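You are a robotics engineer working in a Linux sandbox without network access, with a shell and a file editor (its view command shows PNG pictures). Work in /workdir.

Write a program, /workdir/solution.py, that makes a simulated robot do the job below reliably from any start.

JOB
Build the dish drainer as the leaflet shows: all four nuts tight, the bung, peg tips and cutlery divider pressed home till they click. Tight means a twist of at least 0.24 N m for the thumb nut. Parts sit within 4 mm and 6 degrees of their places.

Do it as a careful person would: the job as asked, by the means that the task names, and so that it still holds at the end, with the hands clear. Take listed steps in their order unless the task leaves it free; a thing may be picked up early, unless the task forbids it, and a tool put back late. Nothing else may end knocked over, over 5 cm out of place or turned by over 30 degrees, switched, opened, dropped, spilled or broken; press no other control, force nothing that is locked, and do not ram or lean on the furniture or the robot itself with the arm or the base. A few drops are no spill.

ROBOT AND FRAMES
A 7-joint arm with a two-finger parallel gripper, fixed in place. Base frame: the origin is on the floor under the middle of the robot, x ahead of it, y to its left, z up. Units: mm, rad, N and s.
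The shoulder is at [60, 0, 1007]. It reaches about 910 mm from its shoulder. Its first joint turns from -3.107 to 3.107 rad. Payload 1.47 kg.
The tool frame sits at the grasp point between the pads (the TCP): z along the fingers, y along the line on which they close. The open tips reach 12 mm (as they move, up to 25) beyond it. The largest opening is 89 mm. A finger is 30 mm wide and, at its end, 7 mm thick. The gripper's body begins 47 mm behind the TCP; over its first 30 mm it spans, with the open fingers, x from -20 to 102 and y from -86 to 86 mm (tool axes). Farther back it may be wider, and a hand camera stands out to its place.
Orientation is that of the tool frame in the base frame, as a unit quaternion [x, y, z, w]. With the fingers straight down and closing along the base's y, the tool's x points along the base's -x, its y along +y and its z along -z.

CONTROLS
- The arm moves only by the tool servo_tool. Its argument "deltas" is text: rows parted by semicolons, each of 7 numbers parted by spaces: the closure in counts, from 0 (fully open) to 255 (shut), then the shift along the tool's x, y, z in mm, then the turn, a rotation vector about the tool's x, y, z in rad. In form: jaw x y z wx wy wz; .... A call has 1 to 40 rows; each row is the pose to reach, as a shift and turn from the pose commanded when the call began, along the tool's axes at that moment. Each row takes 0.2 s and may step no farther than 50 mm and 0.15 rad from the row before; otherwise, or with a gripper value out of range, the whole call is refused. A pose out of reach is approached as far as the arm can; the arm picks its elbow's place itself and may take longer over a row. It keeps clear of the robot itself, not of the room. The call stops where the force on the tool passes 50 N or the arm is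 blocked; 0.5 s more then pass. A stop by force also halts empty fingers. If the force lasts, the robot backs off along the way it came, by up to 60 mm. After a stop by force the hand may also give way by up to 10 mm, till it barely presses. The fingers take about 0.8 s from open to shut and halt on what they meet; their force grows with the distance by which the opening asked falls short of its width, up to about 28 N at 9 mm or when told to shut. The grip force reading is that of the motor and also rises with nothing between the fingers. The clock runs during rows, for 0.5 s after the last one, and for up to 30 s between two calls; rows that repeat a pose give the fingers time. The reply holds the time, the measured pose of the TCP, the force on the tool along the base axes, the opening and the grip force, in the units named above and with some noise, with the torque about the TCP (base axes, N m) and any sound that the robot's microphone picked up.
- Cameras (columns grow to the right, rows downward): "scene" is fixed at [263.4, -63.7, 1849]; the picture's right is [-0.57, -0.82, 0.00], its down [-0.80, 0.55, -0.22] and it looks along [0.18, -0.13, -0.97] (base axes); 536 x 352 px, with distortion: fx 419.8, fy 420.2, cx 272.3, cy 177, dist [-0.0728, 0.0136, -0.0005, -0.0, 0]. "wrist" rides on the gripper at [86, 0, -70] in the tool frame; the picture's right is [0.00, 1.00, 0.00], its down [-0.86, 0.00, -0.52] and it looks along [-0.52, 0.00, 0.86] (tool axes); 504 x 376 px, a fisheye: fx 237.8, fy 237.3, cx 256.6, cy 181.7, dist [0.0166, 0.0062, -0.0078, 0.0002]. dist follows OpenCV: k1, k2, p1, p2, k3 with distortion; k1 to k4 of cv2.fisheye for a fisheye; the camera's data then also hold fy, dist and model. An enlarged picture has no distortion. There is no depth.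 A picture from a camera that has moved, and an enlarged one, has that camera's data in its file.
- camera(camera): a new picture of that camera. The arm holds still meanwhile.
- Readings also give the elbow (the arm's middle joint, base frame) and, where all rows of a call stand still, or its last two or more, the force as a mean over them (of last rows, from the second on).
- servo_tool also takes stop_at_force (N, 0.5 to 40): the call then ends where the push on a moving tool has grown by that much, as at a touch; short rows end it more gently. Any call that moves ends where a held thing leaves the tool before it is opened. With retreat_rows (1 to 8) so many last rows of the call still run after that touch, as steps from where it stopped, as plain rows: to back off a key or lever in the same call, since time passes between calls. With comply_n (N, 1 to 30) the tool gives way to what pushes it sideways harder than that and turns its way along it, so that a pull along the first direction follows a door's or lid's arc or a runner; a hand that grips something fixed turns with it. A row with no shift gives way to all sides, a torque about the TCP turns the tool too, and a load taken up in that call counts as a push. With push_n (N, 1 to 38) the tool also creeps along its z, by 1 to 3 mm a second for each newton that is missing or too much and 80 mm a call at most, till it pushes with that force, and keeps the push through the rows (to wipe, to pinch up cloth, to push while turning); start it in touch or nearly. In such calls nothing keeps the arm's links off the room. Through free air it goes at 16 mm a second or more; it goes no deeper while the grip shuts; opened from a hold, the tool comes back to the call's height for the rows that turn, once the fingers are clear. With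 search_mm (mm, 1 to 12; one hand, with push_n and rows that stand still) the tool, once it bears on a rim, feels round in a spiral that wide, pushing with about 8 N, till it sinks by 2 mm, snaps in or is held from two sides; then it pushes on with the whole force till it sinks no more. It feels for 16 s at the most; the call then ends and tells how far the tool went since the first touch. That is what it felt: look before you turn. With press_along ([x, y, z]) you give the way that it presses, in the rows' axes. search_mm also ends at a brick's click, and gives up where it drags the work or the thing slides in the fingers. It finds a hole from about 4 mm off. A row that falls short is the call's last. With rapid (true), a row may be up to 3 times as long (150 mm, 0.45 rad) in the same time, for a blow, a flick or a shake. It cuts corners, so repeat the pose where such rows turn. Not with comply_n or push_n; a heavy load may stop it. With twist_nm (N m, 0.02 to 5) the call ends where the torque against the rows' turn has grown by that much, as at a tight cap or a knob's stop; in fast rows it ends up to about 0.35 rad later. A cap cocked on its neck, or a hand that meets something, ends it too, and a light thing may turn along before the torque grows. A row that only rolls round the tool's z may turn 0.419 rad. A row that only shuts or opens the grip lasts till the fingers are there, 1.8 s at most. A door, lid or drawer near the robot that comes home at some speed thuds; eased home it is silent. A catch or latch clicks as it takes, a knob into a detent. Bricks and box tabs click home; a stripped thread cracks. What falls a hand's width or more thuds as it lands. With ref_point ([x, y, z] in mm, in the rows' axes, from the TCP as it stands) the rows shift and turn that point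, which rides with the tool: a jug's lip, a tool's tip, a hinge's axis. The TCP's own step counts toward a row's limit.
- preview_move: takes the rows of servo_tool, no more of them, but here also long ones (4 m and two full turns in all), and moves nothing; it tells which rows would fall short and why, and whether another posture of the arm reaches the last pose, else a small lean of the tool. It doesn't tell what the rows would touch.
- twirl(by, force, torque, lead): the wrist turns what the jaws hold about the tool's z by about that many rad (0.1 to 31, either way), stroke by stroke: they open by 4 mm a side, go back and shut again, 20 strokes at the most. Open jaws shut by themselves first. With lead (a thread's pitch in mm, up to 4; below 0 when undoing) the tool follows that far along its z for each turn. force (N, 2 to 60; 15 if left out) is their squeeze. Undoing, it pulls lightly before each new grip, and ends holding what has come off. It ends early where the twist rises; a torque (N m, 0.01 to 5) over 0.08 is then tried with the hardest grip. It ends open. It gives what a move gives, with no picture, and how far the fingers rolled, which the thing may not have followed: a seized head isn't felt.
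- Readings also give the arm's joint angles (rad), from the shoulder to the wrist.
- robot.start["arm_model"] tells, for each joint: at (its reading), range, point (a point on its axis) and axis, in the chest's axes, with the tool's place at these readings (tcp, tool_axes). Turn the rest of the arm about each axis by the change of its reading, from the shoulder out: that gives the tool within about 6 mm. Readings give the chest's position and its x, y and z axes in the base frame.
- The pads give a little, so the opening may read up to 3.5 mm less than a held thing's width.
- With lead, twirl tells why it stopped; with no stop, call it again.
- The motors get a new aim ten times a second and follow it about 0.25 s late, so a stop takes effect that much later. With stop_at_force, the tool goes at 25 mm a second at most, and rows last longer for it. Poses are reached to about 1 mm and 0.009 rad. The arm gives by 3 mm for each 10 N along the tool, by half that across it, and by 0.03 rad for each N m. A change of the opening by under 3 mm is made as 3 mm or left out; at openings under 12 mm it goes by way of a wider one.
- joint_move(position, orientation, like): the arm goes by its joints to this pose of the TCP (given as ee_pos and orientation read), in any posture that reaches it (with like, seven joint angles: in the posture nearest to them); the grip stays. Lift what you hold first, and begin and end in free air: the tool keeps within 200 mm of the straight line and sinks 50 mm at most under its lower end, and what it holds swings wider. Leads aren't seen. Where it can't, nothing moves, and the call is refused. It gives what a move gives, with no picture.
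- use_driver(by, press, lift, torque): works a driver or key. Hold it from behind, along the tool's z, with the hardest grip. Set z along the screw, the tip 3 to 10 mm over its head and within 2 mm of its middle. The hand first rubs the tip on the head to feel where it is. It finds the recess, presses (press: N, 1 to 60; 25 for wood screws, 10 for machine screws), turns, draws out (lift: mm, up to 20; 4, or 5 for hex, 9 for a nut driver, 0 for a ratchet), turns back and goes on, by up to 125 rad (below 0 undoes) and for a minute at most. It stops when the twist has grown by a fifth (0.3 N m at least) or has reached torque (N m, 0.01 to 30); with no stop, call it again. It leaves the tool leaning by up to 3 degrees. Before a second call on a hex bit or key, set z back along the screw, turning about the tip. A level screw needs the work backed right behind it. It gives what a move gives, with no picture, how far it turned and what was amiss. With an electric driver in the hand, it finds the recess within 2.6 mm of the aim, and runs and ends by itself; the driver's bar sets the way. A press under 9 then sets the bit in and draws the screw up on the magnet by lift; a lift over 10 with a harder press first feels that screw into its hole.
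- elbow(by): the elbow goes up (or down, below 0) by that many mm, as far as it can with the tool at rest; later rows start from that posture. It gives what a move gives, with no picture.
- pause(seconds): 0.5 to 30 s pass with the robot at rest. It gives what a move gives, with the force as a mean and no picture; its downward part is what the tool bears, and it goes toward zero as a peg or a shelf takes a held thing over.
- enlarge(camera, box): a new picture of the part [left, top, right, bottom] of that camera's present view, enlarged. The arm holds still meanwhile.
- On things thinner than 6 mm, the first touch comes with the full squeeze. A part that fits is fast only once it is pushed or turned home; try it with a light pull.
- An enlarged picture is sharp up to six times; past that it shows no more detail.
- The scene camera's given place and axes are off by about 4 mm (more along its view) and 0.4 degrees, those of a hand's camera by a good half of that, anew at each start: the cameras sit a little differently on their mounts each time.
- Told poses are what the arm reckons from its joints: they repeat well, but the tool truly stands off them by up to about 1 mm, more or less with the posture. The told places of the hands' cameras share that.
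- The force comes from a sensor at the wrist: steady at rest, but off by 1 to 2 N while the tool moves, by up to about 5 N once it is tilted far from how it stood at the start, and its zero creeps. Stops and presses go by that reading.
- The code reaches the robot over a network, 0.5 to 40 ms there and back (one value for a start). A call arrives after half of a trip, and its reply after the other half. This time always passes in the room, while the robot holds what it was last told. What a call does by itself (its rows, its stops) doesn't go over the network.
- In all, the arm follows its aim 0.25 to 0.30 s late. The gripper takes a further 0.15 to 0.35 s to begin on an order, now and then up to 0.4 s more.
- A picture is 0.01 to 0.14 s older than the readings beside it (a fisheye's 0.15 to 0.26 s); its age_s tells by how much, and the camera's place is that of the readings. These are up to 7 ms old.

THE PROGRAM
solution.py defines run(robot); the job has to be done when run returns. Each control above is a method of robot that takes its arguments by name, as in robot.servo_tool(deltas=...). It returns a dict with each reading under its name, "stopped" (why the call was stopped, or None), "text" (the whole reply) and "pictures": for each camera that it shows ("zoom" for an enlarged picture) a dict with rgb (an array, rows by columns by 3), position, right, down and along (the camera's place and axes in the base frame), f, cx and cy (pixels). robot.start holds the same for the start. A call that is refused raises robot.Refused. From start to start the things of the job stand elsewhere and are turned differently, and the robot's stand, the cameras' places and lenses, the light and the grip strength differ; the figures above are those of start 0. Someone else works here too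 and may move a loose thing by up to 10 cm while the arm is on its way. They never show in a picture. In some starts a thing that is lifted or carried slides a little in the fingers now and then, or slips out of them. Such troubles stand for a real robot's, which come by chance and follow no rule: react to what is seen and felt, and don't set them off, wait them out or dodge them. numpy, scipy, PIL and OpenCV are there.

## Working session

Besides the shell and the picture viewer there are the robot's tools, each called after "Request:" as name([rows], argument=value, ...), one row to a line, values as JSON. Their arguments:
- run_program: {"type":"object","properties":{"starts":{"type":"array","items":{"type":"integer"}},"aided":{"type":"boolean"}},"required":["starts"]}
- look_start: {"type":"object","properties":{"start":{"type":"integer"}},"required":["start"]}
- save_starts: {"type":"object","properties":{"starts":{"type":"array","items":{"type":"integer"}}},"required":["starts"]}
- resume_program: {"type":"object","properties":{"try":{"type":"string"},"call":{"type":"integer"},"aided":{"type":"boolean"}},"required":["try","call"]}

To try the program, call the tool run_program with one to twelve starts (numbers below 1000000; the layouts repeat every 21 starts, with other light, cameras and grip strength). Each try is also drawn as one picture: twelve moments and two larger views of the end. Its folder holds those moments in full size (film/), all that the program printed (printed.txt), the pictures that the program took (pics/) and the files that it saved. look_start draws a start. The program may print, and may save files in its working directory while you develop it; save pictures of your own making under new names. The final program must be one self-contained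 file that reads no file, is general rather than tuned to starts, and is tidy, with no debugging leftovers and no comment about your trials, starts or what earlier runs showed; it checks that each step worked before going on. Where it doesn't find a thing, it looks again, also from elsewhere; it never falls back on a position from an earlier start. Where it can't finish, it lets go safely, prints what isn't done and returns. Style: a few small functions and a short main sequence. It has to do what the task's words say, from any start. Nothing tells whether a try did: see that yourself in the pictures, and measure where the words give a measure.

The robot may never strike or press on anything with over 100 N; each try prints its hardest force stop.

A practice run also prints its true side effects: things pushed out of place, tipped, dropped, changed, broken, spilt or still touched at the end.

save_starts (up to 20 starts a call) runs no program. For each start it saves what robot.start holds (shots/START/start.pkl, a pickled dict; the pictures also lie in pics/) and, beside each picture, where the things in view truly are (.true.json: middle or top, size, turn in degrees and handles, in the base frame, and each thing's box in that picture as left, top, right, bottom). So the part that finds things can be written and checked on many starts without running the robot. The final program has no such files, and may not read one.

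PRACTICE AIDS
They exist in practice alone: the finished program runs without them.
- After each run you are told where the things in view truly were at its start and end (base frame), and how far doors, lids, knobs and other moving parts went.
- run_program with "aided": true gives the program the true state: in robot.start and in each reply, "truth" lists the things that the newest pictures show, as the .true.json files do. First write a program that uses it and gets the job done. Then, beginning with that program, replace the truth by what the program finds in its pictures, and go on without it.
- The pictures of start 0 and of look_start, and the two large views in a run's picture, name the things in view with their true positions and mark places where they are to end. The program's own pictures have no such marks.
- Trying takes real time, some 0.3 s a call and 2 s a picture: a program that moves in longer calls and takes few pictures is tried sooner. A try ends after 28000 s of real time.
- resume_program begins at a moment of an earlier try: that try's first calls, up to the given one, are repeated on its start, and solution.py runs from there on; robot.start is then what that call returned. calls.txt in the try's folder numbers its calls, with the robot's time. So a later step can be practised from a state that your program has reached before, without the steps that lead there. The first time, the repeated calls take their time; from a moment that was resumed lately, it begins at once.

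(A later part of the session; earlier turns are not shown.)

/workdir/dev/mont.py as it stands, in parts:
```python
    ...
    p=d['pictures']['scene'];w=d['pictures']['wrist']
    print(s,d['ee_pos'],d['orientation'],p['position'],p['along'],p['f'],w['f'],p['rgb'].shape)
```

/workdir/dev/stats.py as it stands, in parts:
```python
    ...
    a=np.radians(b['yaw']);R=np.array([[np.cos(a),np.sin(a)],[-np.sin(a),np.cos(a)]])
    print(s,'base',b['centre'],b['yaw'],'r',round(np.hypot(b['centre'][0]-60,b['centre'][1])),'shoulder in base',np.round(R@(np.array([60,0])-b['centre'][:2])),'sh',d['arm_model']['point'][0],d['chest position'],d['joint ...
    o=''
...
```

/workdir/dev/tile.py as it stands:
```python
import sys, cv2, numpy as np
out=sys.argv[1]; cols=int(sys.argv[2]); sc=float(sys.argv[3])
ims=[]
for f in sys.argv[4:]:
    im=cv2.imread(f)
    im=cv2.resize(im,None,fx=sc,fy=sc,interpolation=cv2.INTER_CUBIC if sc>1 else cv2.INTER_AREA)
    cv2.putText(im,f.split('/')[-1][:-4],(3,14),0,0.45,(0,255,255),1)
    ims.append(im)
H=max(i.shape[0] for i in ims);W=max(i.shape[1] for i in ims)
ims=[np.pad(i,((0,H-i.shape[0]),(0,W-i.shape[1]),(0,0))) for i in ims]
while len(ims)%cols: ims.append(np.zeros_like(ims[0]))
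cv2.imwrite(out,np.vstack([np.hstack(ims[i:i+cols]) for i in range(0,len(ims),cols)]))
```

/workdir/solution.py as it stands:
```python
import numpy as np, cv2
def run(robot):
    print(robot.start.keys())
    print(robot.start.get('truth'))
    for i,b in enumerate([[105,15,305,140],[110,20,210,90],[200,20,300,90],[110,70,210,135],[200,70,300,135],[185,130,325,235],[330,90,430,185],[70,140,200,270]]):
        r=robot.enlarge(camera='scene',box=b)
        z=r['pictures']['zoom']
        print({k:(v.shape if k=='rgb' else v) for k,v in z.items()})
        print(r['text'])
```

View /workdir/dev/t.png

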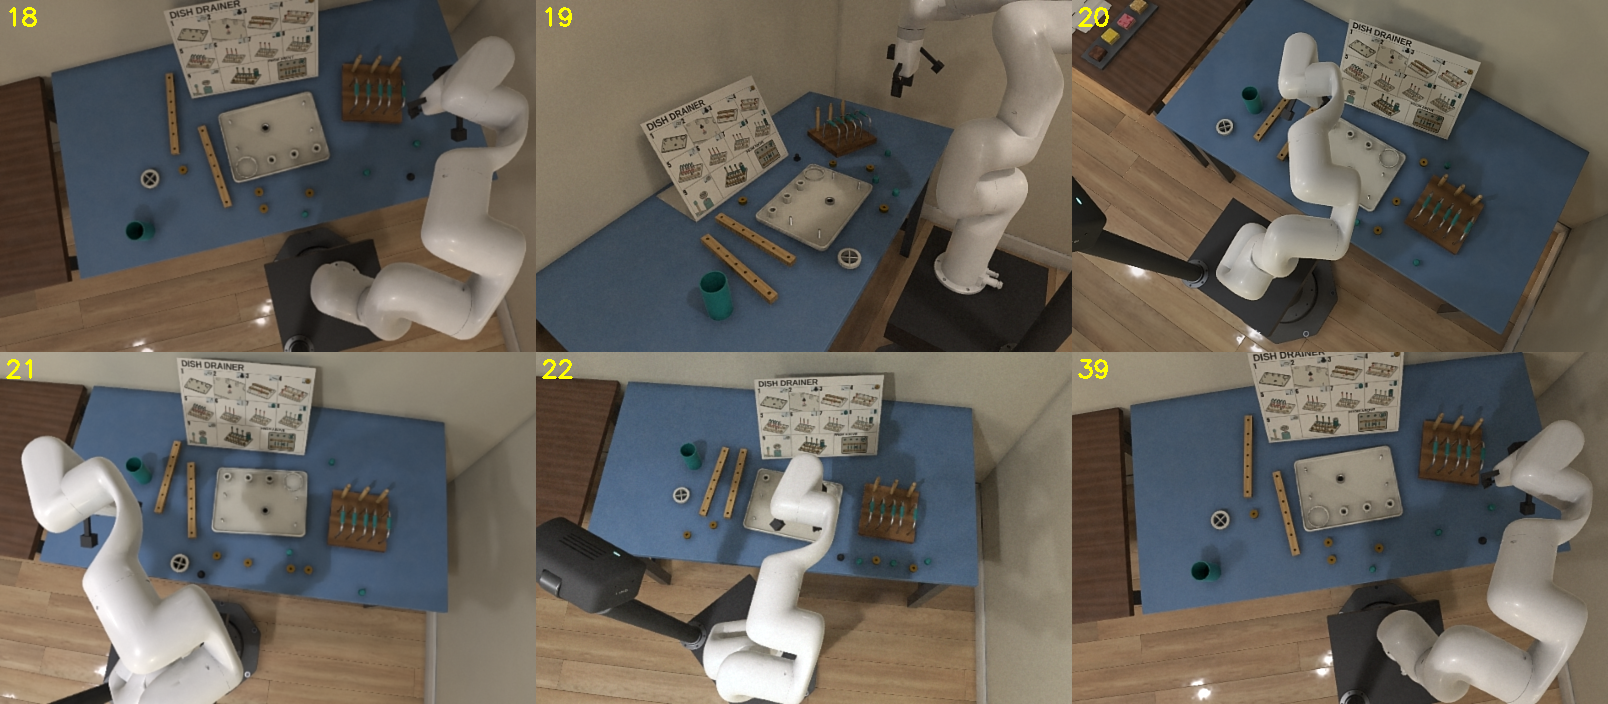

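```bash
cd /workdir; cat > dev/lib0.py <<'E'
import numpy as np, cv2, pickle, time
from scipy.spatial.transform import Rotation as Rot
def down(yaw, tilt=0.0):
    """tool pointing down, camera side (tool x) toward yaw+pi: the camera looks toward yaw; tilt>0 leans z toward yaw"""
    c,s=np.cos(yaw),np.sin(yaw)
    R=np.array([[-c,-s,0],[-s,c,0],[0,0,-1.]])
    return R@Rot.from_rotvec([0,-tilt,0]).as_matrix()
class Arm:
    def __init__(s,robot):
        s.r=robot; s.last=robot.start; s.jaw=0; s.log=[]
    @property
    def p(s): return np.array(s.last['ee_pos'],float)
    @property
    def R(s): return Rot.from_quat(s.last['orientation']).as_matrix()
    def call(s,name,**k):
        t=time.time()
        r=getattr(s.r,name)(**k)
        if 'ee_pos' in r: s.last=r
        s.log.append((name,k,r))
        r['real']=time.time()-t
        return r
    def rows(s,p,R,step=40,rstep=0.14,n=None):
        d=s.R.T@(np.array(p,float)-s.p); w=Rot.from_matrix(s.R.T@R).as_rotvec()
        n=n or max(1,int(np.ceil(max(np.linalg.norm(d)/step,np.linalg.norm(w)/rstep))))
        return [np.r_[d*i/n,w*i/n] for i in range(1,n+1)]
    def servo(s,rows,jaw=None,**k):
        if jaw is not None: s.jaw=jaw
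        return s.call('servo_tool',deltas=';'.join(f"{int(s.jaw)} "+' '.join(f'{v:.4f}' for v in r) for r in rows),**k)
    def go(s,p,R=None,jaw=None,step=40,**k):
        R=s.R if R is None else R
        rows=s.rows(p,R,step)
        while len(rows)>40:
            s.servo(rows[:40],jaw,**k); rows=s.rows(p,R,step)
        return s.servo(rows,jaw,**k)
    def grip(s,jaw): return s.servo([np.zeros(6)],jaw)
    def cam(s,c='wrist'): return s.call('camera',camera=c)['pictures'][c]
    def zoom(s,box,c='wrist'): return s.call('enlarge',camera=c,box=[int(round(b)) for b in box])['pictures']['zoom']
    def zoom_at(s,pic,P,w=84,c='wrist'):
        u,v=project(pic,P); h=w*pic['rgb'].shape[0]/pic['rgb'].shape[1]
        return s.zoom([u-w/2,v-h/2,u+w/2,v+h/2],c)
    def save(s,f='log.pkl'): pickle.dump(s.log,open(f,'wb'))
    def show(s,tag=''):
        r=s.last; print(tag,'|',r['text'].replace('\n',' | '),'| real %.2f'%r.get('real',0), list(r.get('pictures',{}).keys()))
def project(pic,P):
    d=np.asarray(P,float)-pic['position']
    x,y,z=d@pic['right'],d@pic['down'],d@pic['along']
    x,y=x/z,y/z
    m=pic.get('model')
    if m=='fisheye':
        r=np.hypot(x,y)+1e-12; th=np.arctan(r); k=pic['dist']
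        f=th*(1+k[0]*th**2+k[1]*th**4+k[2]*th**6+k[3]*th**8)/r; x,y=x*f,y*f
    elif m:
        k=pic['dist']; r2=x*x+y*y; f=1+k[0]*r2+k[1]*r2**2+k[4]*r2**3
        x,y=x*f+2*k[2]*x*y+k[3]*(r2+2*x*x),y*f+k[2]*(r2+2*y*y)+2*k[3]*x*y
    return np.stack([pic['f']*x+pic['cx'],pic.get('fy',pic['f'])*y+pic['cy']],-1)
E
cat > dev/e1.py <<'E'
def run(robot):
    import os,sys
    print(os.getcwd(),sys.version, os.listdir('.'), os.path.exists('/workdir/dev/lib0.py'))
    a=Arm(robot)
    yaw=np.radians(48)
    B=np.array([414,364,740.]); ex=np.array([np.cos(np.radians(-42)),np.sin(np.radians(-42)),0]); ey=np.array([-ex[1],ex[0],0]); ez=np.array([0,0,1.])
    a.go(B+ez*250+ey*0,down(yaw)); a.show('over base')
    pic=a.cam(); a.show('cam'); print(a.log[-1][2].keys(), a.log[-1][2]['real'])
    for j in [0,60,120,160,200,230,255]:
        a.grip(j); a.show(f'jaw {j}')
    a.cam()
    z=a.zoom([172,200,340,326]); print({k:(v.shape if k=='rgb' else v) for k,v in z.items()}, a.log[-1][2]['text'], a.log[-1][2]['real'])
    a.grip(0)
    a.go(B+ez*110-ey*30,down(yaw)); a.show('low')
    pic=a.cam()
    z=a.zoom([0,0,504,376]); print({k:(v.shape if k=='rgb' else v) for k,v in z.items()}, a.log[-1][2]['text'])
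    for l in [(18,-33,8),(-120,-77,30),(120,-77,30),(-120,11,30),(120,11,30),(-120,72,30),(-50,72,30),(20,72,30),(106,72,15)]:
        z=a.zoom_at(pic,B+ex*l[0]+ey*l[1]+ez*l[2]); print({k:(v.shape if k=='rgb' else v) for k,v in z.items()}, a.log[-1][2]['text'])
    a.save()
E
cat dev/lib0.py dev/e1.py > solution.py
```

```text
(no output)
```

Request:
run_program(starts=[7])

```text
start 7: the program ran to its end; ended at 14 s after 24 calls; force stops 0; side effects: none; picture: runs/005_start7/film.png
truly, at the start (base frame, mm): dish drainer base middle [414.0, 364.0, 761.0], turned -42.0 degrees; bamboo rail middle [262.0, 492.0, 749.0], turned 42.0 degrees; bamboo rail middle [217.0, 519.0, 749.0], turned 43.0 degrees; plate hoop middle [649.0, 217.0, 795.0], turned -47.0 degrees; plate hoop middle [674.0, 191.0, 795.0], turned -47.0 degrees; plate hoop middle [699.0, 165.0, 795.0], turned -47.0 degrees; plate hoop middle [721.0, 142.0, 795.0], turned -47.0 degrees; plate hoop middle [749.0, 113.0, 795.0], turned -47.0 degrees; glass peg middle [729.0, 279.0, 801.0], turned -47.0 degrees; glass peg middle [770.0, 235.0, 801.0], turned -47.0 degrees; glass peg middle [811.0, 192.0, 801.0], turned -47.0 degrees; cutlery cup middle [179.0, 670.0, 790.0], turned 63.0 degrees; drain bung middle [609.0, 270.0, 753.0], turned 49.0 degrees; thumb nut middle [213.0, 267.0, 748.0], turned 35.0 degrees; thumb nut middle [430.0, 113.0, 748.0], turned 34.0 degrees; thumb nut middle [257.0, 229.0, 748.0], turned 137.0 degrees
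truly, at the end (base frame, mm): dish drainer base middle [414.0, 364.0, 761.0], turned -42.0 degrees; bamboo rail middle [262.0, 492.0, 749.0], turned 42.0 degrees; bamboo rail middle [217.0, 519.0, 749.0], turned 43.0 degrees; plate hoop middle [649.0, 217.0, 795.0], turned -47.0 degrees; plate hoop middle [674.0, 191.0, 795.0], turned -47.0 degrees; plate hoop middle [699.0, 165.0, 795.0], turned -47.0 degrees; plate hoop middle [721.0, 142.0, 795.0], turned -47.0 degrees; plate hoop middle [749.0, 113.0, 795.0], turned -47.0 degrees; glass peg middle [729.0, 279.0, 801.0], turned -47.0 degrees; glass peg middle [770.0, 235.0, 801.0], turned -47.0 degrees; glass peg middle [811.0, 192.0, 801.0], turned -47.0 degrees; cutlery cup middle [179.0, 670.0, 790.0], turned 63.0 degrees; drain bung middle [609.0, 270.0, 753.0], turned 49.0 degrees; thumb nut middle [213.0, 267.0, 748.0], turned 35.0 degrees; thumb nut middle [430.0, 113.0, 748.0], turned 34.0 degrees; thumb nut middle [257.0, 229.0, 748.0], turned 137.0 degrees
, 3)} 5.80 times; it has an f, cx and cy of its own
{'position': array([335.8, 277.1, 919.6]), 'right': array([-7.438e-01,  6.684e-01,  6.000e-04]), 'down': array([0.5727, 0.637 , 0.5159]), 'along': array([ 0.3444,  0.3841, -0.8566]), 'f': 773.7, 'cx': -420.4, 'cy': 500.5, 'age_s': 0.178, 'rgb': (504, 504, 3)} 3.25 times; it has an f, cx and cy of its own
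{'position': array([335.7, 277.1, 919.5]), 'right': array([-7.438e-01,  6.684e-01,  5.000e-04]), 'down': array([0.5727, 0.6369, 0.516 ]), 'along': array([ 0.3445,  0.3842, -0.8566]), 'f': 772.4, 'cx': 924.2, 'cy': 500.1, 'age_s': 0.185, 'rgb': (504, 504, 3)} 3.25 times; it has an f, cx and cy of its own
{'position': array([335.7, 277.1, 919.4]), 'right': array([-7.439e-01,  6.684e-01,  5.000e-04]), 'down': array([0.5727, 0.637 , 0.516 ]), 'along': array([ 0.3445,  0.3841, -0.8566]), 'f': 973.2, 'cx': -383.2, 'cy': 70.2, 'age_s': 0.181, 'rgb': (504, 504, 3)} 4.09 times; it has an f, cx and cy of its own
{'position': array([335.6, 277.1, 919.4]), 'right': array([-7.439e-01,  6.684e-01,  4.000e-04]), 'down': array([0.5726, 0.637 , 0.516 ]), 'along': array([ 0.3445,  0.3841, -0.8566]), 'f': 972.2, 'cx': 887.4, 'cy': 70.4, 'age_s': 0.188, 'rgb': (504, 504, 3)} 4.09 times; it has an f, cx and cy of its own
{'position': array([335.6, 277.1, 919.3]), 'right': array([-7.439e-01,  6.684e-01,  4.000e-04]), 'down': array([0.5726, 0.637 , 0.516 ]), 'along': array([ 0.3446,  0.3841, -0.8566]), 'f': 982.3, 'cx': -303.5, 'cy': -144.0, 'age_s': 0.195, 'rgb': (504, 504, 3)} 4.13 times; it has an f, cx and cy of its own
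{'position': array([335.7, 277.1, 919.3]), 'right': array([-7.439e-01,  6.684e-01,  4.000e-04]), 'down': array([0.5726, 0.637 , 0.516 ]), 'along': array([ 0.3446,  0.3841, -0.8566]), 'f': 1238.6, 'cx': -39.4, 'cy': -232.9, 'age_s': 0.202, 'rgb': (504, 504, 3)} 5.21 times; it has an f, cx and cy of its own
{'position': array([335.7, 277.1, 919.3]), 'right': array([-7.439e-01,  6.684e-01,  3.000e-04]), 'down': array([0.5726, 0.6371, 0.516 ]), 'along': array([ 0.3446,  0.384 , -0.8566]), 'f': 1293.1, 'cx': 377.6, 'cy': -250.8, 'age_s': 0.199, 'rgb': (504, 504, 3)} 5.44 times; it has an f, cx and cy of its own
{'position': array([335.6, 277.1, 919.3]), 'right': array([-7.439e-01,  6.684e-01,  3.000e-04]), 'down': array([0.5726, 0.6371, 0.516 ]), 'along': array([ 0.3446,  0.384 , -0.8566]), 'f': 1076.9, 'cx': 762.4, 'cy': -117.1, 'age_s': 0.205, 'rgb': (504, 504, 3)} 4.53 times; it has an f, cx and cy of its own
```

```bash
cd /workdir; d=$(ls -d runs/* | tail -1); ls $d $d/pics; cat $d/printed.txt
```

```text
runs/005_start7:
calls.txt
film
film.png
log.pkl
pics
printed.txt
solution.py

runs/005_start7/pics:
000_scene.json
000_scene.png
000_wrist.json
000_wrist.png
002_wrist.json
002_wrist.png
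011_wrist.json
011_wrist.png
012_zoom.json
012_zoom.png
016_wrist.json
016_wrist.png
017_zoom.json
017_zoom.png
018_zoom.json
018_zoom.png
019_zoom.json
019_zoom.png
020_zoom.json
020_zoom.png
021_zoom.json
021_zoom.png
022_zoom.json
022_zoom.png
023_zoom.json
023_zoom.png
024_zoom.json
024_zoom.png
025_zoom.json
025_zoom.png
026_zoom.json
026_zoom.png
/workdir/runs/005_start7 3.13.15 (main, Aug  5 2026, 12:25:43) [GCC 15.3.0] ['.link', 'solution.py', 'printed.txt', 'pics'] True
over base | t: 2.6 | ee_pos: [415.1, 364.2, 990.5] | orientation: [-0.406, 0.914, 0.0, 0.0] | force: [0.3, -0.7, 0.3] | torque: [0.11, 0.02, 0.0] | grip_width: 88.8 | grasp_force: 0.0 | joint angles: [2.747, -0.417, -1.754, 1.817, -0.431, 1.272, -2.866] | elbow: [198.0, -1.1, 1270.9] | joints allow a turn about the tool's z of: [6.109, -0.524] | chest position: [-0.1, 0.1, 1007.0] | chest axes: [[1.0, 0.0001, -0.0002], [-0.0001, 1.0, -0.0001], [0.0002, 0.0001, 1.0]] | real 2.81 []
cam | t: 2.6 | ee_pos: [415.1, 364.2, 990.5] | orientation: [-0.406, 0.914, 0.0, 0.0] | force: [0.3, -0.7, 0.3] | torque: [0.11, 0.02, 0.0] | grip_width: 88.8 | grasp_force: 0.0 | joint angles: [2.747, -0.417, -1.754, 1.817, -0.431, 1.272, -2.866] | elbow: [198.0, -1.1, 1270.9] | joints allow a turn about the tool's z of: [6.109, -0.524] | chest position: [-0.1, 0.1, 1007.0] | chest axes: [[1.0, 0.0001, -0.0002], [-0.0001, 1.0, -0.0001], [0.0002, 0.0001, 1.0]] | real 2.81 []
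dict_keys(['stopped', 'text', 'taken', 'pictures', 'real']) 0.6314682960510254
jaw 0 | t: 3.4 | ee_pos: [414.8, 363.7, 990.1] | orientation: [-0.405, 0.914, 0.001, 0.001] | force: [0.0, 0.0, -0.1] | mean force: [-0.1, -0.05, -0.11] | torque: [0.0, 0.01, -0.01] | grip_width: 88.8 | grasp_force: 0.0 | joint angles: [2.738, -0.417, -1.747, 1.822, -0.429, 1.267, -2.866] | elbow: [196.9, -2.1, 1270.9] | joints allow a turn about the tool's z of: [6.109, -0.524] | chest position: [-0.2, 0.0, 1007.0] | chest axes: [[1.0, 0.0, 0.0], [0.0, 1.0, 0.0], [0.0, 0.0, 1.0]] | real 0.47 []
jaw 60 | t: 4.5 | ee_pos: [414.8, 363.5, 990.1] | orientation: [-0.405, 0.914, 0.001, 0.001] | force: [0.0, 0.0, -0.1] | mean force: [-0.05, -0.06, -0.05] | torque: [0.01, 0.0, -0.01] | grip_width: 68.0 | grasp_force: 0.1 | joint angles: [2.738, -0.417, -1.747, 1.822, -0.429, 1.267, -2.866] | elbow: [196.9, -2.1, 1270.9] | joints allow a turn about the tool's z of: [6.109, -0.524] | chest position: [-0.2, 0.0, 1007.0] | chest axes: [[1.0, 0.0, 0.0], [0.0, 1.0, 0.0], [0.0, 0.0, 1.0]] | real 0.64 []
jaw 120 | t: 5.9 | ee_pos: [414.9, 363.5, 990.1] | orientation: [-0.405, 0.914, 0.001, 0.001] | force: [0.0, -0.1, 0.0] | mean force: [-0.03, -0.08, -0.05] | torque: [0.02, -0.01, 0.0] | grip_width: 46.8 | grasp_force: 0.0 | joint angles: [2.738, -0.417, -1.747, 1.822, -0.429, 1.267, -2.866] | elbow: [196.9, -2.1, 1270.9] | joints allow a turn about the tool's z of: [6.109, -0.524] | chest position: [-0.2, 0.0, 1007.0] | chest axes: [[1.0, 0.0, 0.0], [0.0, 1.0, 0.0], [0.0, 0.0, 1.0]] | real 0.89 []
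jaw 160 | t: 7.0 | ee_pos: [414.8, 363.5, 990.1] | orientation: [-0.405, 0.914, 0.001, 0.001] | force: [-0.1, 0.0, -0.1] | mean force: [-0.04, -0.09, -0.07] | torque: [0.0, -0.01, -0.01] | grip_width: 32.8 | grasp_force: 0.1 | joint angles: [2.738, -0.417, -1.747, 1.822, -0.429, 1.267, -2.866] | elbow: [196.9, -2.1, 1270.9] | joints allow a turn about the tool's z of: [6.109, -0.524] | chest position: [-0.2, 0.0, 1007.0] | chest axes: [[1.0, 0.0, 0.0], [0.0, 1.0, 0.0], [0.0, 0.0, 1.0]] | real 1.41 []
jaw 200 | t: 8.2 | ee_pos: [414.8, 363.6, 990.1] | orientation: [-0.405, 0.914, 0.001, 0.001] | force: [-0.2, -0.1, 0.0] | mean force: [-0.04, -0.09, -0.05] | torque: [0.01, -0.02, -0.01] | grip_width: 18.8 | grasp_force: 0.1 | joint angles: [2.738, -0.417, -1.747, 1.822, -0.429, 1.267, -2.866] | elbow: [196.9, -2.1, 1270.9] | joints allow a turn about the tool's z of: [6.109, -0.524] | chest position: [-0.2, 0.0, 1007.0] | chest axes: [[1.0, 0.0, 0.0], [0.0, 1.0, 0.0], [0.0, 0.0, 1.0]] | real 1.22 []
jaw 230 | t: 9.4 | ee_pos: [414.8, 363.5, 990.1] | orientation: [-0.405, 0.914, 0.001, 0.001] | force: [0.0, -0.1, -0.2] | mean force: [-0.07, -0.08, -0.07] | torque: [0.01, 0.0, -0.01] | grip_width: 8.1 | grasp_force: 0.0 | joint angles: [2.738, -0.417, -1.747, 1.822, -0.429, 1.267, -2.866] | elbow: [196.9, -2.1, 1270.9] | joints allow a turn about the tool's z of: [6.109, -0.524] | chest position: [-0.2, 0.0, 1007.0] | chest axes: [[1.0, 0.0, 0.0], [0.0, 1.0, 0.0], [0.0, 0.0, 1.0]] | real 1.30 []
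jaw 255 | t: 10.3 | ee_pos: [414.8, 363.6, 990.1] | orientation: [-0.405, 0.914, 0.001, 0.001] | force: [0.0, 0.0, -0.2] | mean force: [-0.05, -0.06, -0.08] | torque: [-0.01, 0.0, -0.01] | grip_width: 0.0 | grasp_force: 22.4 | joint angles: [2.738, -0.417, -1.747, 1.822, -0.429, 1.267, -2.866] | elbow: [196.9, -2.1, 1270.9] | joints allow a turn about the tool's z of: [6.109, -0.524] | chest position: [-0.2, 0.0, 1007.0] | chest axes: [[1.0, 0.0, 0.0], [0.0, 1.0, 0.0], [0.0, 0.0, 1.0]] | real 1.22 []
{'position': array([ 356.5,  299.5, 1059.6]), 'right': array([-0.7403,  0.6722,  0.001 ]), 'down': array([0.5751, 0.6326, 0.5188]), 'along': array([ 0.3481,  0.3847, -0.8549]), 'f': 599.1, 'cx': 253.9, 'cy': 11.5, 'age_s': 0.179, 'rgb': (504, 504, 3)} 2.52 times; it has an f, cx and cy of its own 0.6344127655029297
low | t: 13.7 | ee_pos: [393.6, 341.3, 849.9] | orientation: [-0.408, 0.913, 0.001, -0.001] | force: [0.0, -0.2, -0.1] | torque: [0.02, 0.0, 0.0] | grip_width: 88.8 | grasp_force: 0.0 | joint angles: [2.73, -0.609, -1.826, 2.129, -0.73, 0.981, -2.669] | elbow: [244.0, -25.2, 1240.0] | joints allow a turn about the tool's z of: [5.934, -0.524] | chest position: [-0.2, 0.0, 1007.0] | chest axes: [[1.0, 0.0, 0.0], [0.0, 1.0, 0.0], [0.0, 0.0, 1.0]] | real 1.29 []
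{'position': array([335.8, 277.1, 919.5]), 'right': array([-7.439e-01,  6.684e-01,  5.000e-04]), 'down': array([0.5728, 0.6372, 0.5155]), 'along': array([ 0.3442,  0.3838, -0.8569]), 'f': 117.5, 'cx': 251.8, 'cy': 251.8, 'age_s': 0.187, 'rgb': (504, 504, 3)} 0.49 times; it has an f, cx and cy of its own
{'position': array([335.8, 277.1, 919.6]), 'right': array([-7.439e-01,  6.683e-01,  5.000e-04]), 'down': array([0.5727, 0.6372, 0.5157]), 'along': array([ 0.3442,  0.3839, -0.8568]), 'f': 1378.4, 'cx': 389.3, 'cy': 374.5, 'age_s': 0.204, 'rgb': (504, 504, 3)} 5.80 times; it has an f, cx and cy of its own
{'position': array([335.8, 277.1, 919.6]), 'right': array([-7.438e-01,  6.684e-01,  6.000e-04]), 'down': array([0.5727, 0.637 , 0.5159]), 'along': array([ 0.3444,  0.3841, -0.8566]), 'f': 773.7, 'cx': -420.4, 'cy': 500.5, 'age_s': 0.178, 'rgb': (504, 504, 3)} 3.25 times; it has an f, cx and cy of its own
{'position': array([335.7, 277.1, 919.5]), 'right': array([-7.438e-01,  6.684e-01,  5.000e-04]), 'down': array([0.5727, 0.6369, 0.516 ]), 'along': array([ 0.3445,  0.3842, -0.8566]), 'f': 772.4, 'cx': 924.2, 'cy': 500.1, 'age_s': 0.185, 'rgb': (504, 504, 3)} 3.25 times; it has an f, cx and cy of its own
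{'position': array([335.7, 277.1, 919.4]), 'right': array([-7.439e-01,  6.684e-01,  5.000e-04]), 'down': array([0.5727, 0.637 , 0.516 ]), 'along': array([ 0.3445,  0.3841, -0.8566]), 'f': 973.2, 'cx': -383.2, 'cy': 70.2, 'age_s': 0.181, 'rgb': (504, 504, 3)} 4.09 times; it has an f, cx and cy of its own
{'position': array([335.6, 277.1, 919.4]), 'right': array([-7.439e-01,  6.684e-01,  4.000e-04]), 'down': array([0.5726, 0.637 , 0.516 ]), 'along': array([ 0.3445,  0.3841, -0.8566]), 'f': 972.2, 'cx': 887.4, 'cy': 70.4, 'age_s': 0.188, 'rgb': (504, 504, 3)} 4.09 times; it has an f, cx and cy of its own
{'position': array([335.6, 277.1, 919.3]), 'right': array([-7.439e-01,  6.684e-01,  4.000e-04]), 'down': array([0.5726, 0.637 , 0.516 ]), 'along': array([ 0.3446,  0.3841, -0.8566]), 'f': 982.3, 'cx': -303.5, 'cy': -144.0, 'age_s': 0.195, 'rgb': (504, 504, 3)} 4.13 times; it has an f, cx and cy of its own
{'position': array([335.7, 277.1, 919.3]), 'right': array([-7.439e-01,  6.684e-01,  4.000e-04]), 'down': array([0.5726, 0.637 , 0.516 ]), 'along': array([ 0.3446,  0.3841, -0.8566]), 'f': 1238.6, 'cx': -39.4, 'cy': -232.9, 'age_s': 0.202, 'rgb': (504, 504, 3)} 5.21 times; it has an f, cx and cy of its own
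{'position': array([335.7, 277.1, 919.3]), 'right': array([-7.439e-01,  6.684e-01,  3.000e-04]), 'down': array([0.5726, 0.6371, 0.516 ]), 'along': array([ 0.3446,  0.384 , -0.8566]), 'f': 1293.1, 'cx': 377.6, 'cy': -250.8, 'age_s': 0.199, 'rgb': (504, 504, 3)} 5.44 times; it has an f, cx and cy of its own
{'position': array([335.6, 277.1, 919.3]), 'right': array([-7.439e-01,  6.684e-01,  3.000e-04]), 'down': array([0.5726, 0.6371, 0.516 ]), 'along': array([ 0.3446,  0.384 , -0.8566]), 'f': 1076.9, 'cx': 762.4, 'cy': -117.1, 'age_s': 0.205, 'rgb': (504, 504, 3)} 4.53 times; it has an f, cx and cy of its own
```

```bash
cd /workdir; d=runs/005_start7/pics; python3 dev/tile.py dev/t.png 2 1.7 $d/002_wrist.png $d/011_wrist.png $d/016_wrist.png $d/012_zoom.png;  python3 dev/tile.py dev/t2.png 3 1 $d/01[89]_zoom.png $d/02?_zoom.png
```

```text
(no output)
```

View /workdir/dev/t.png

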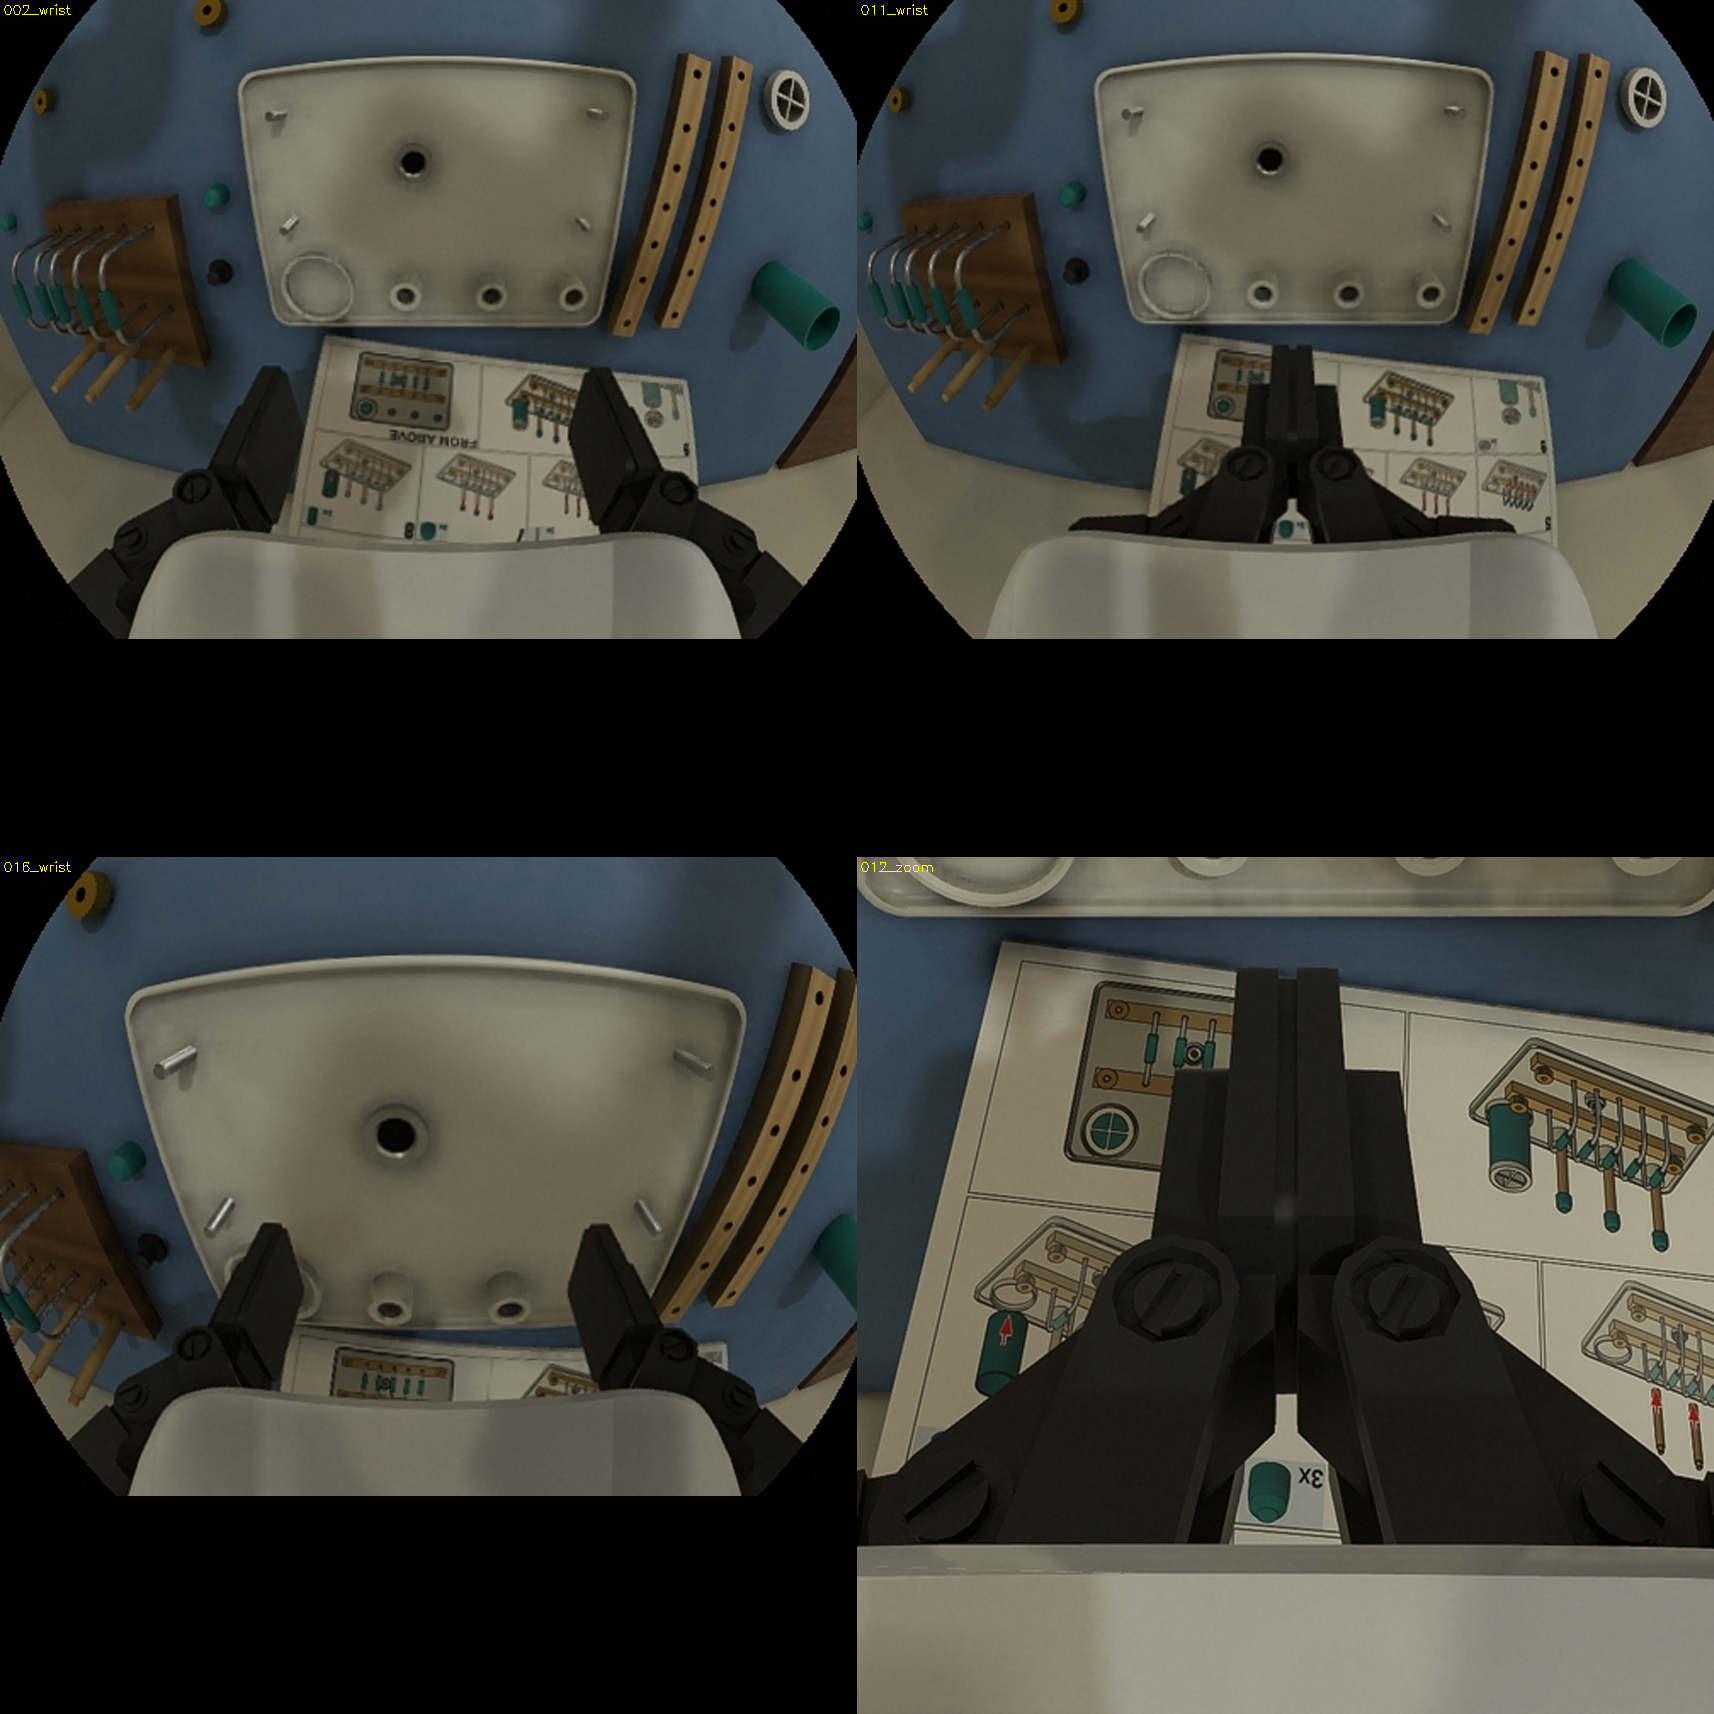

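View /workdir/dev/t2.png

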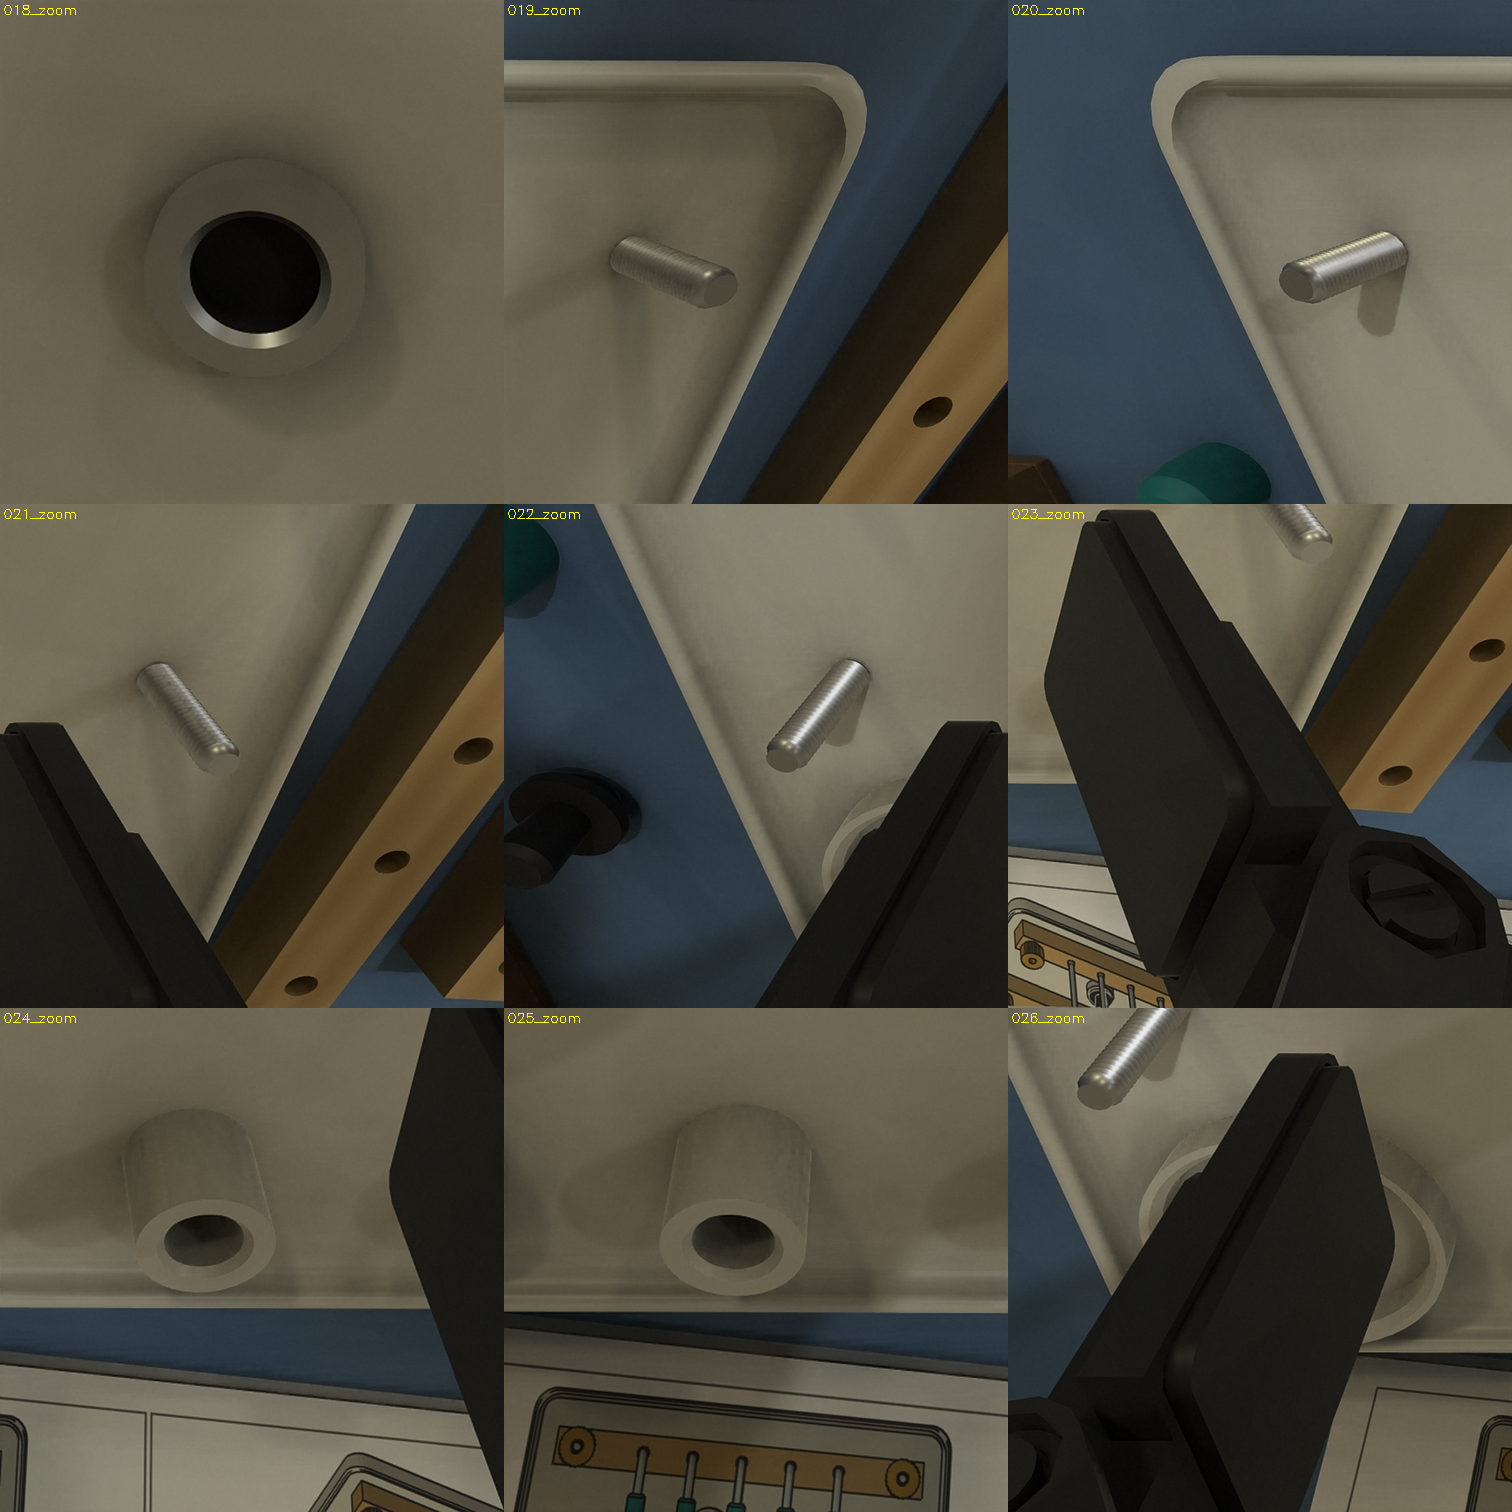

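```bash
cd /workdir; cat >> dev/lib0.py <<'E'
def rays(pic,uv):
    uv=np.asarray(uv,float); x=(uv[...,0]-pic['cx'])/pic['f']; y=(uv[...,1]-pic['cy'])/pic.get('fy',pic['f'])
    m=pic.get('model'); z=np.ones_like(x)
    if m=='fisheye':
        k=pic['dist']; rd=np.hypot(x,y)+1e-12; th=rd.copy()
        for _ in range(8): th=rd/(1+k[0]*th**2+k[1]*th**4+k[2]*th**6+k[3]*th**8)
        x,y,z=x/rd*np.sin(th),y/rd*np.sin(th),np.cos(th)
    elif m:
        k=pic['dist']; x0,y0=x,y
        for _ in range(8):
            r2=x*x+y*y; f=1+k[0]*r2+k[1]*r2**2+k[4]*r2**3
            x,y=(x0-2*k[2]*x*y-k[3]*(r2+2*x*x))/f,(y0-k[2]*(r2+2*y*y)-2*k[3]*x*y)/f
    return x[...,None]*pic['right']+y[...,None]*pic['down']+z[...,None]*pic['along']
def onplane(pic,uv,z):
    d=rays(pic,uv); return pic['position']+d*((z-pic['position'][2])/d[...,2])[...,None]
E
cat > dev/e2.py <<'E'
def run(robot):
    a=Arm(robot); sc=robot.start['pictures']['scene']
    ez=np.array([0,0,1.]); B=np.array([499,-117,740.])
    def like(p,yaw):
        az=np.arctan2(p[1],p[0]-60); j7=(np.pi+az-yaw+np.pi)%(2*np.pi)-np.pi
        return [az,0,0,1.9,0,1.2,float(j7)]
    def jm(p,yaw,tilt=0):
        a.call('joint_move',position=list(map(float,p)),orientation=list(map(float,Rot.from_matrix(down(yaw,tilt)).as_quat())),like=like(p,yaw)); a.show('jm')
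    def snap(tag,P,w):
        a.call('pause',seconds=0.5); pic=a.cam(); a.log[-1][2]['tag']=tag
        for Pi in np.atleast_2d(P):
            a.zoom_at(pic,Pi,w); a.log[-1][2]['tag']=tag
    jm(B+ez*260,np.pi/2)
    for yaw in [90,135,180,225,270]:
        y=np.radians(yaw); u=np.array([np.cos(y),np.sin(y),0])
        a.go(B+ez*230+u*20,down(y)); a.show('base')
        snap('base',[B+ez*10+d for d in ([70,70,0],[-70,70,0],[70,-70,0],[-70,-70,0])],150)
    a.go(B+ez*260,down(np.pi))
    T={t['name']+str(i):np.array(t['centre']) for i,t in enumerate(robot.start['truth'])}
    print(T)
    def visit(tag,P,yaw,w=100,h=45,back=60,top=60):
        y=np.radians(yaw); u=np.array([np.cos(y),np.sin(y),0]); P=np.array(P,float); G=np.r_[P[:2],740]
        a.go(np.r_[a.p[:2],980]); a.go(G+ez*240,down(y)); a.go(G+ez*top+u*60); snap(tag+'_top',P,w)
        a.go(G+ez*top-u*10); snap(tag+'_obl',P,w)
        a.go(G+ez*top-u*back,down(y,0.5)); a.go(G+ez*h-u*back); a.show(tag); snap(tag+'_side',P,w)
        a.go(G+ez*(top+60)-u*back,down(y))
    visit('bung',[329,-185,753],270,84,top=50,back=20)
    visit('nut',[303,-45,748],270,84,top=50,back=20)
    visit('tip',onplane(sc,[332,237],750),270,84,top=50,back=20)
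    visit('divider',onplane(sc,[166,106],752),270,160,top=50,back=30,h=50) 
    visit('cup',[416,211,790],270,260,top=150,back=80,h=90)
    visit('rail',[311,274,749],270,200,top=60,back=160)
    a.go(np.r_[a.p[:2],1000])
    H=np.array([445,-495,790.])
    for yaw,off in [(270,[0,130,0]),(270,[0,0,0]),(225,[0,0,0]),(180,[0,0,0]),(180,[-60,0,0])]:
        a.go(np.r_[H[:2],930]+off,down(np.radians(yaw))); a.show('holder'); snap('holder',[H+[0,50,0],H+[0,-50,0],H+[100,40,20]],170)
    a.save()
    print('\n'*1500)
E
cat dev/lib0.py dev/e2.py > solution.py
```

```text
(no output)
```

Request:
run_program(starts=[11], aided=true)

```text
start 11: the program crashed; ended at 5 s after 7 calls; force stops 0; side effects: none; picture: runs/006_start11/film.png
truly, at the start (base frame, mm): dish drainer base middle [499.0, -117.0, 761.0], turned -90.0 degrees; bamboo rail middle [544.0, 107.0, 749.0], turned -178.0 degrees; bamboo rail middle [311.0, 274.0, 749.0], turned 92.0 degrees; plate hoop middle [451.0, -423.0, 795.0], turned -96.0 degrees; plate hoop middle [447.0, -459.0, 795.0], turned -96.0 degrees; plate hoop middle [444.0, -495.0, 795.0], turned -96.0 degrees; plate hoop middle [441.0, -526.0, 795.0], turned -96.0 degrees; plate hoop middle [437.0, -567.0, 795.0], turned -96.0 degrees; glass peg middle [549.0, -443.0, 801.0], turned -96.0 degrees; glass peg middle [544.0, -502.0, 801.0], turned -96.0 degrees; glass peg middle [538.0, -562.0, 801.0], turned -96.0 degrees; cutlery cup middle [416.0, 211.0, 790.0], turned -5.0 degrees; drain bung middle [329.0, -185.0, 753.0], turned 169.0 degrees; thumb nut middle [303.0, -45.0, 748.0], turned 43.0 degrees; thumb nut middle [314.0, -367.0, 748.0], turned 133.0 degrees; thumb nut middle [414.0, -313.0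, 748.0], turned -122.0 degrees
truly, at the end (base frame, mm): dish drainer base middle [499.0, -117.0, 761.0], turned -90.0 degrees; bamboo rail middle [544.0, 107.0, 749.0], turned -178.0 degrees; bamboo rail middle [311.0, 274.0, 749.0], turned 92.0 degrees; plate hoop middle [451.0, -423.0, 795.0], turned -96.0 degrees; plate hoop middle [447.0, -459.0, 795.0], turned -96.0 degrees; plate hoop middle [444.0, -495.0, 795.0], turned -96.0 degrees; plate hoop middle [441.0, -526.0, 795.0], turned -96.0 degrees; plate hoop middle [437.0, -567.0, 795.0], turned -96.0 degrees; glass peg middle [549.0, -443.0, 801.0], turned -96.0 degrees; glass peg middle [544.0, -502.0, 801.0], turned -96.0 degrees; glass peg middle [538.0, -562.0, 801.0], turned -96.0 degrees; cutlery cup middle [416.0, 211.0, 790.0], turned -5.0 degrees; drain bung middle [329.0, -185.0, 753.0], turned 169.0 degrees; thumb nut middle [303.0, -45.0, 748.0], turned 43.0 degrees; thumb nut middle [314.0, -367.0, 748.0], turned 133.0 degrees; thumb nut middle [414.0, -313.0, 748.0], turned -122.0 degrees
jm | t: 2.7 | ee_pos: [498.2, -118.2, 999.8] | orientation: [0.707, -0.707, 0.001, 0.0] | force: [0.1, 0.1, 0.1] | torque: [-0.02, 0.02, 0.0] | grip_width: 88.8 | grasp_force: 0.0 | joint angles: [-0.272, -0.073, 0.009, 2.028, 0.0, 1.185, 1.307] | elbow: [89.9, -8.0, 1302.9] | chest position: [0.1, -0.1, 1007.1] | chest axes: [[1.0, 0.0, 0.0], [0.0, 1.0, 0.0], [0.0, 0.0, 1.0]] | real 3.34 []
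base | t: 4.3 | ee_pos: [499.6, -95.9, 970.2] | orientation: [-0.707, 0.707, 0.001, 0.0] | force: [0.4, -0.1, -0.1] | torque: [0.02, 0.06, 0.01] | grip_width: 88.8 | grasp_force: 0.1 | joint angles: [-0.248, -0.063, 0.033, 2.101, 0.003, 1.105, 1.353] | elbow: [93.1, -7.0, 1302.8] | joints allow a turn about the tool's z of: [1.571, -4.363] | chest position: [0.1, -0.1, 1007.1] | chest axes: [[1.0, 0.0, 0.0], [0.0, 1.0, 0.0], [0.0, 0.0, 1.0]] | real 1.56 []
Traceback (most recent call last):
  File "solution.py", line 87, in run
    snap('base',[B+ez*10+d for d in ([70,70,0],[-70,70,0],[70,-70,0],[-70,-70,0])],150)
    ~~~~^^^^^^^^^^^^^^^^^^^^^^^^^^^^^^^^^^^^^^^^^^^^^^^^^^^^^^^^^^^^^^^^^^^^^^^^^^^^^^^
  File "solution.py", line 82, in snap
    a.zoom_at(pic,Pi,w); a.log[-1][2]['tag']=tag
    ~~~~~~~~~^^^^^^^^^^
  File "solution.py", line 40, in zoom_at
    return s.zoom([u-w/2,v-h/2,u+w/2,v+h/2],c)
           ~~~~~~^^^^^^^^^^^^^^^^^^^^^^^^^^^^^
  File "solution.py", line 37, in zoom
    def zoom(s,box,c='wrist'): return s.call('enlarge',camera=c,box=[int(round(b)) for b in box])['pictures']['zoom']
                                      ~~~~~~^^^^^^^^^^^^^^^^^^^^^^^^^^^^^^^^^^^^^^^^^^^^^^^^^^^^^
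  File "solution.py", line 17, in call
    r=getattr(s.r,name)(**k)
Refused: -7 is not a number from 0 to 376
```

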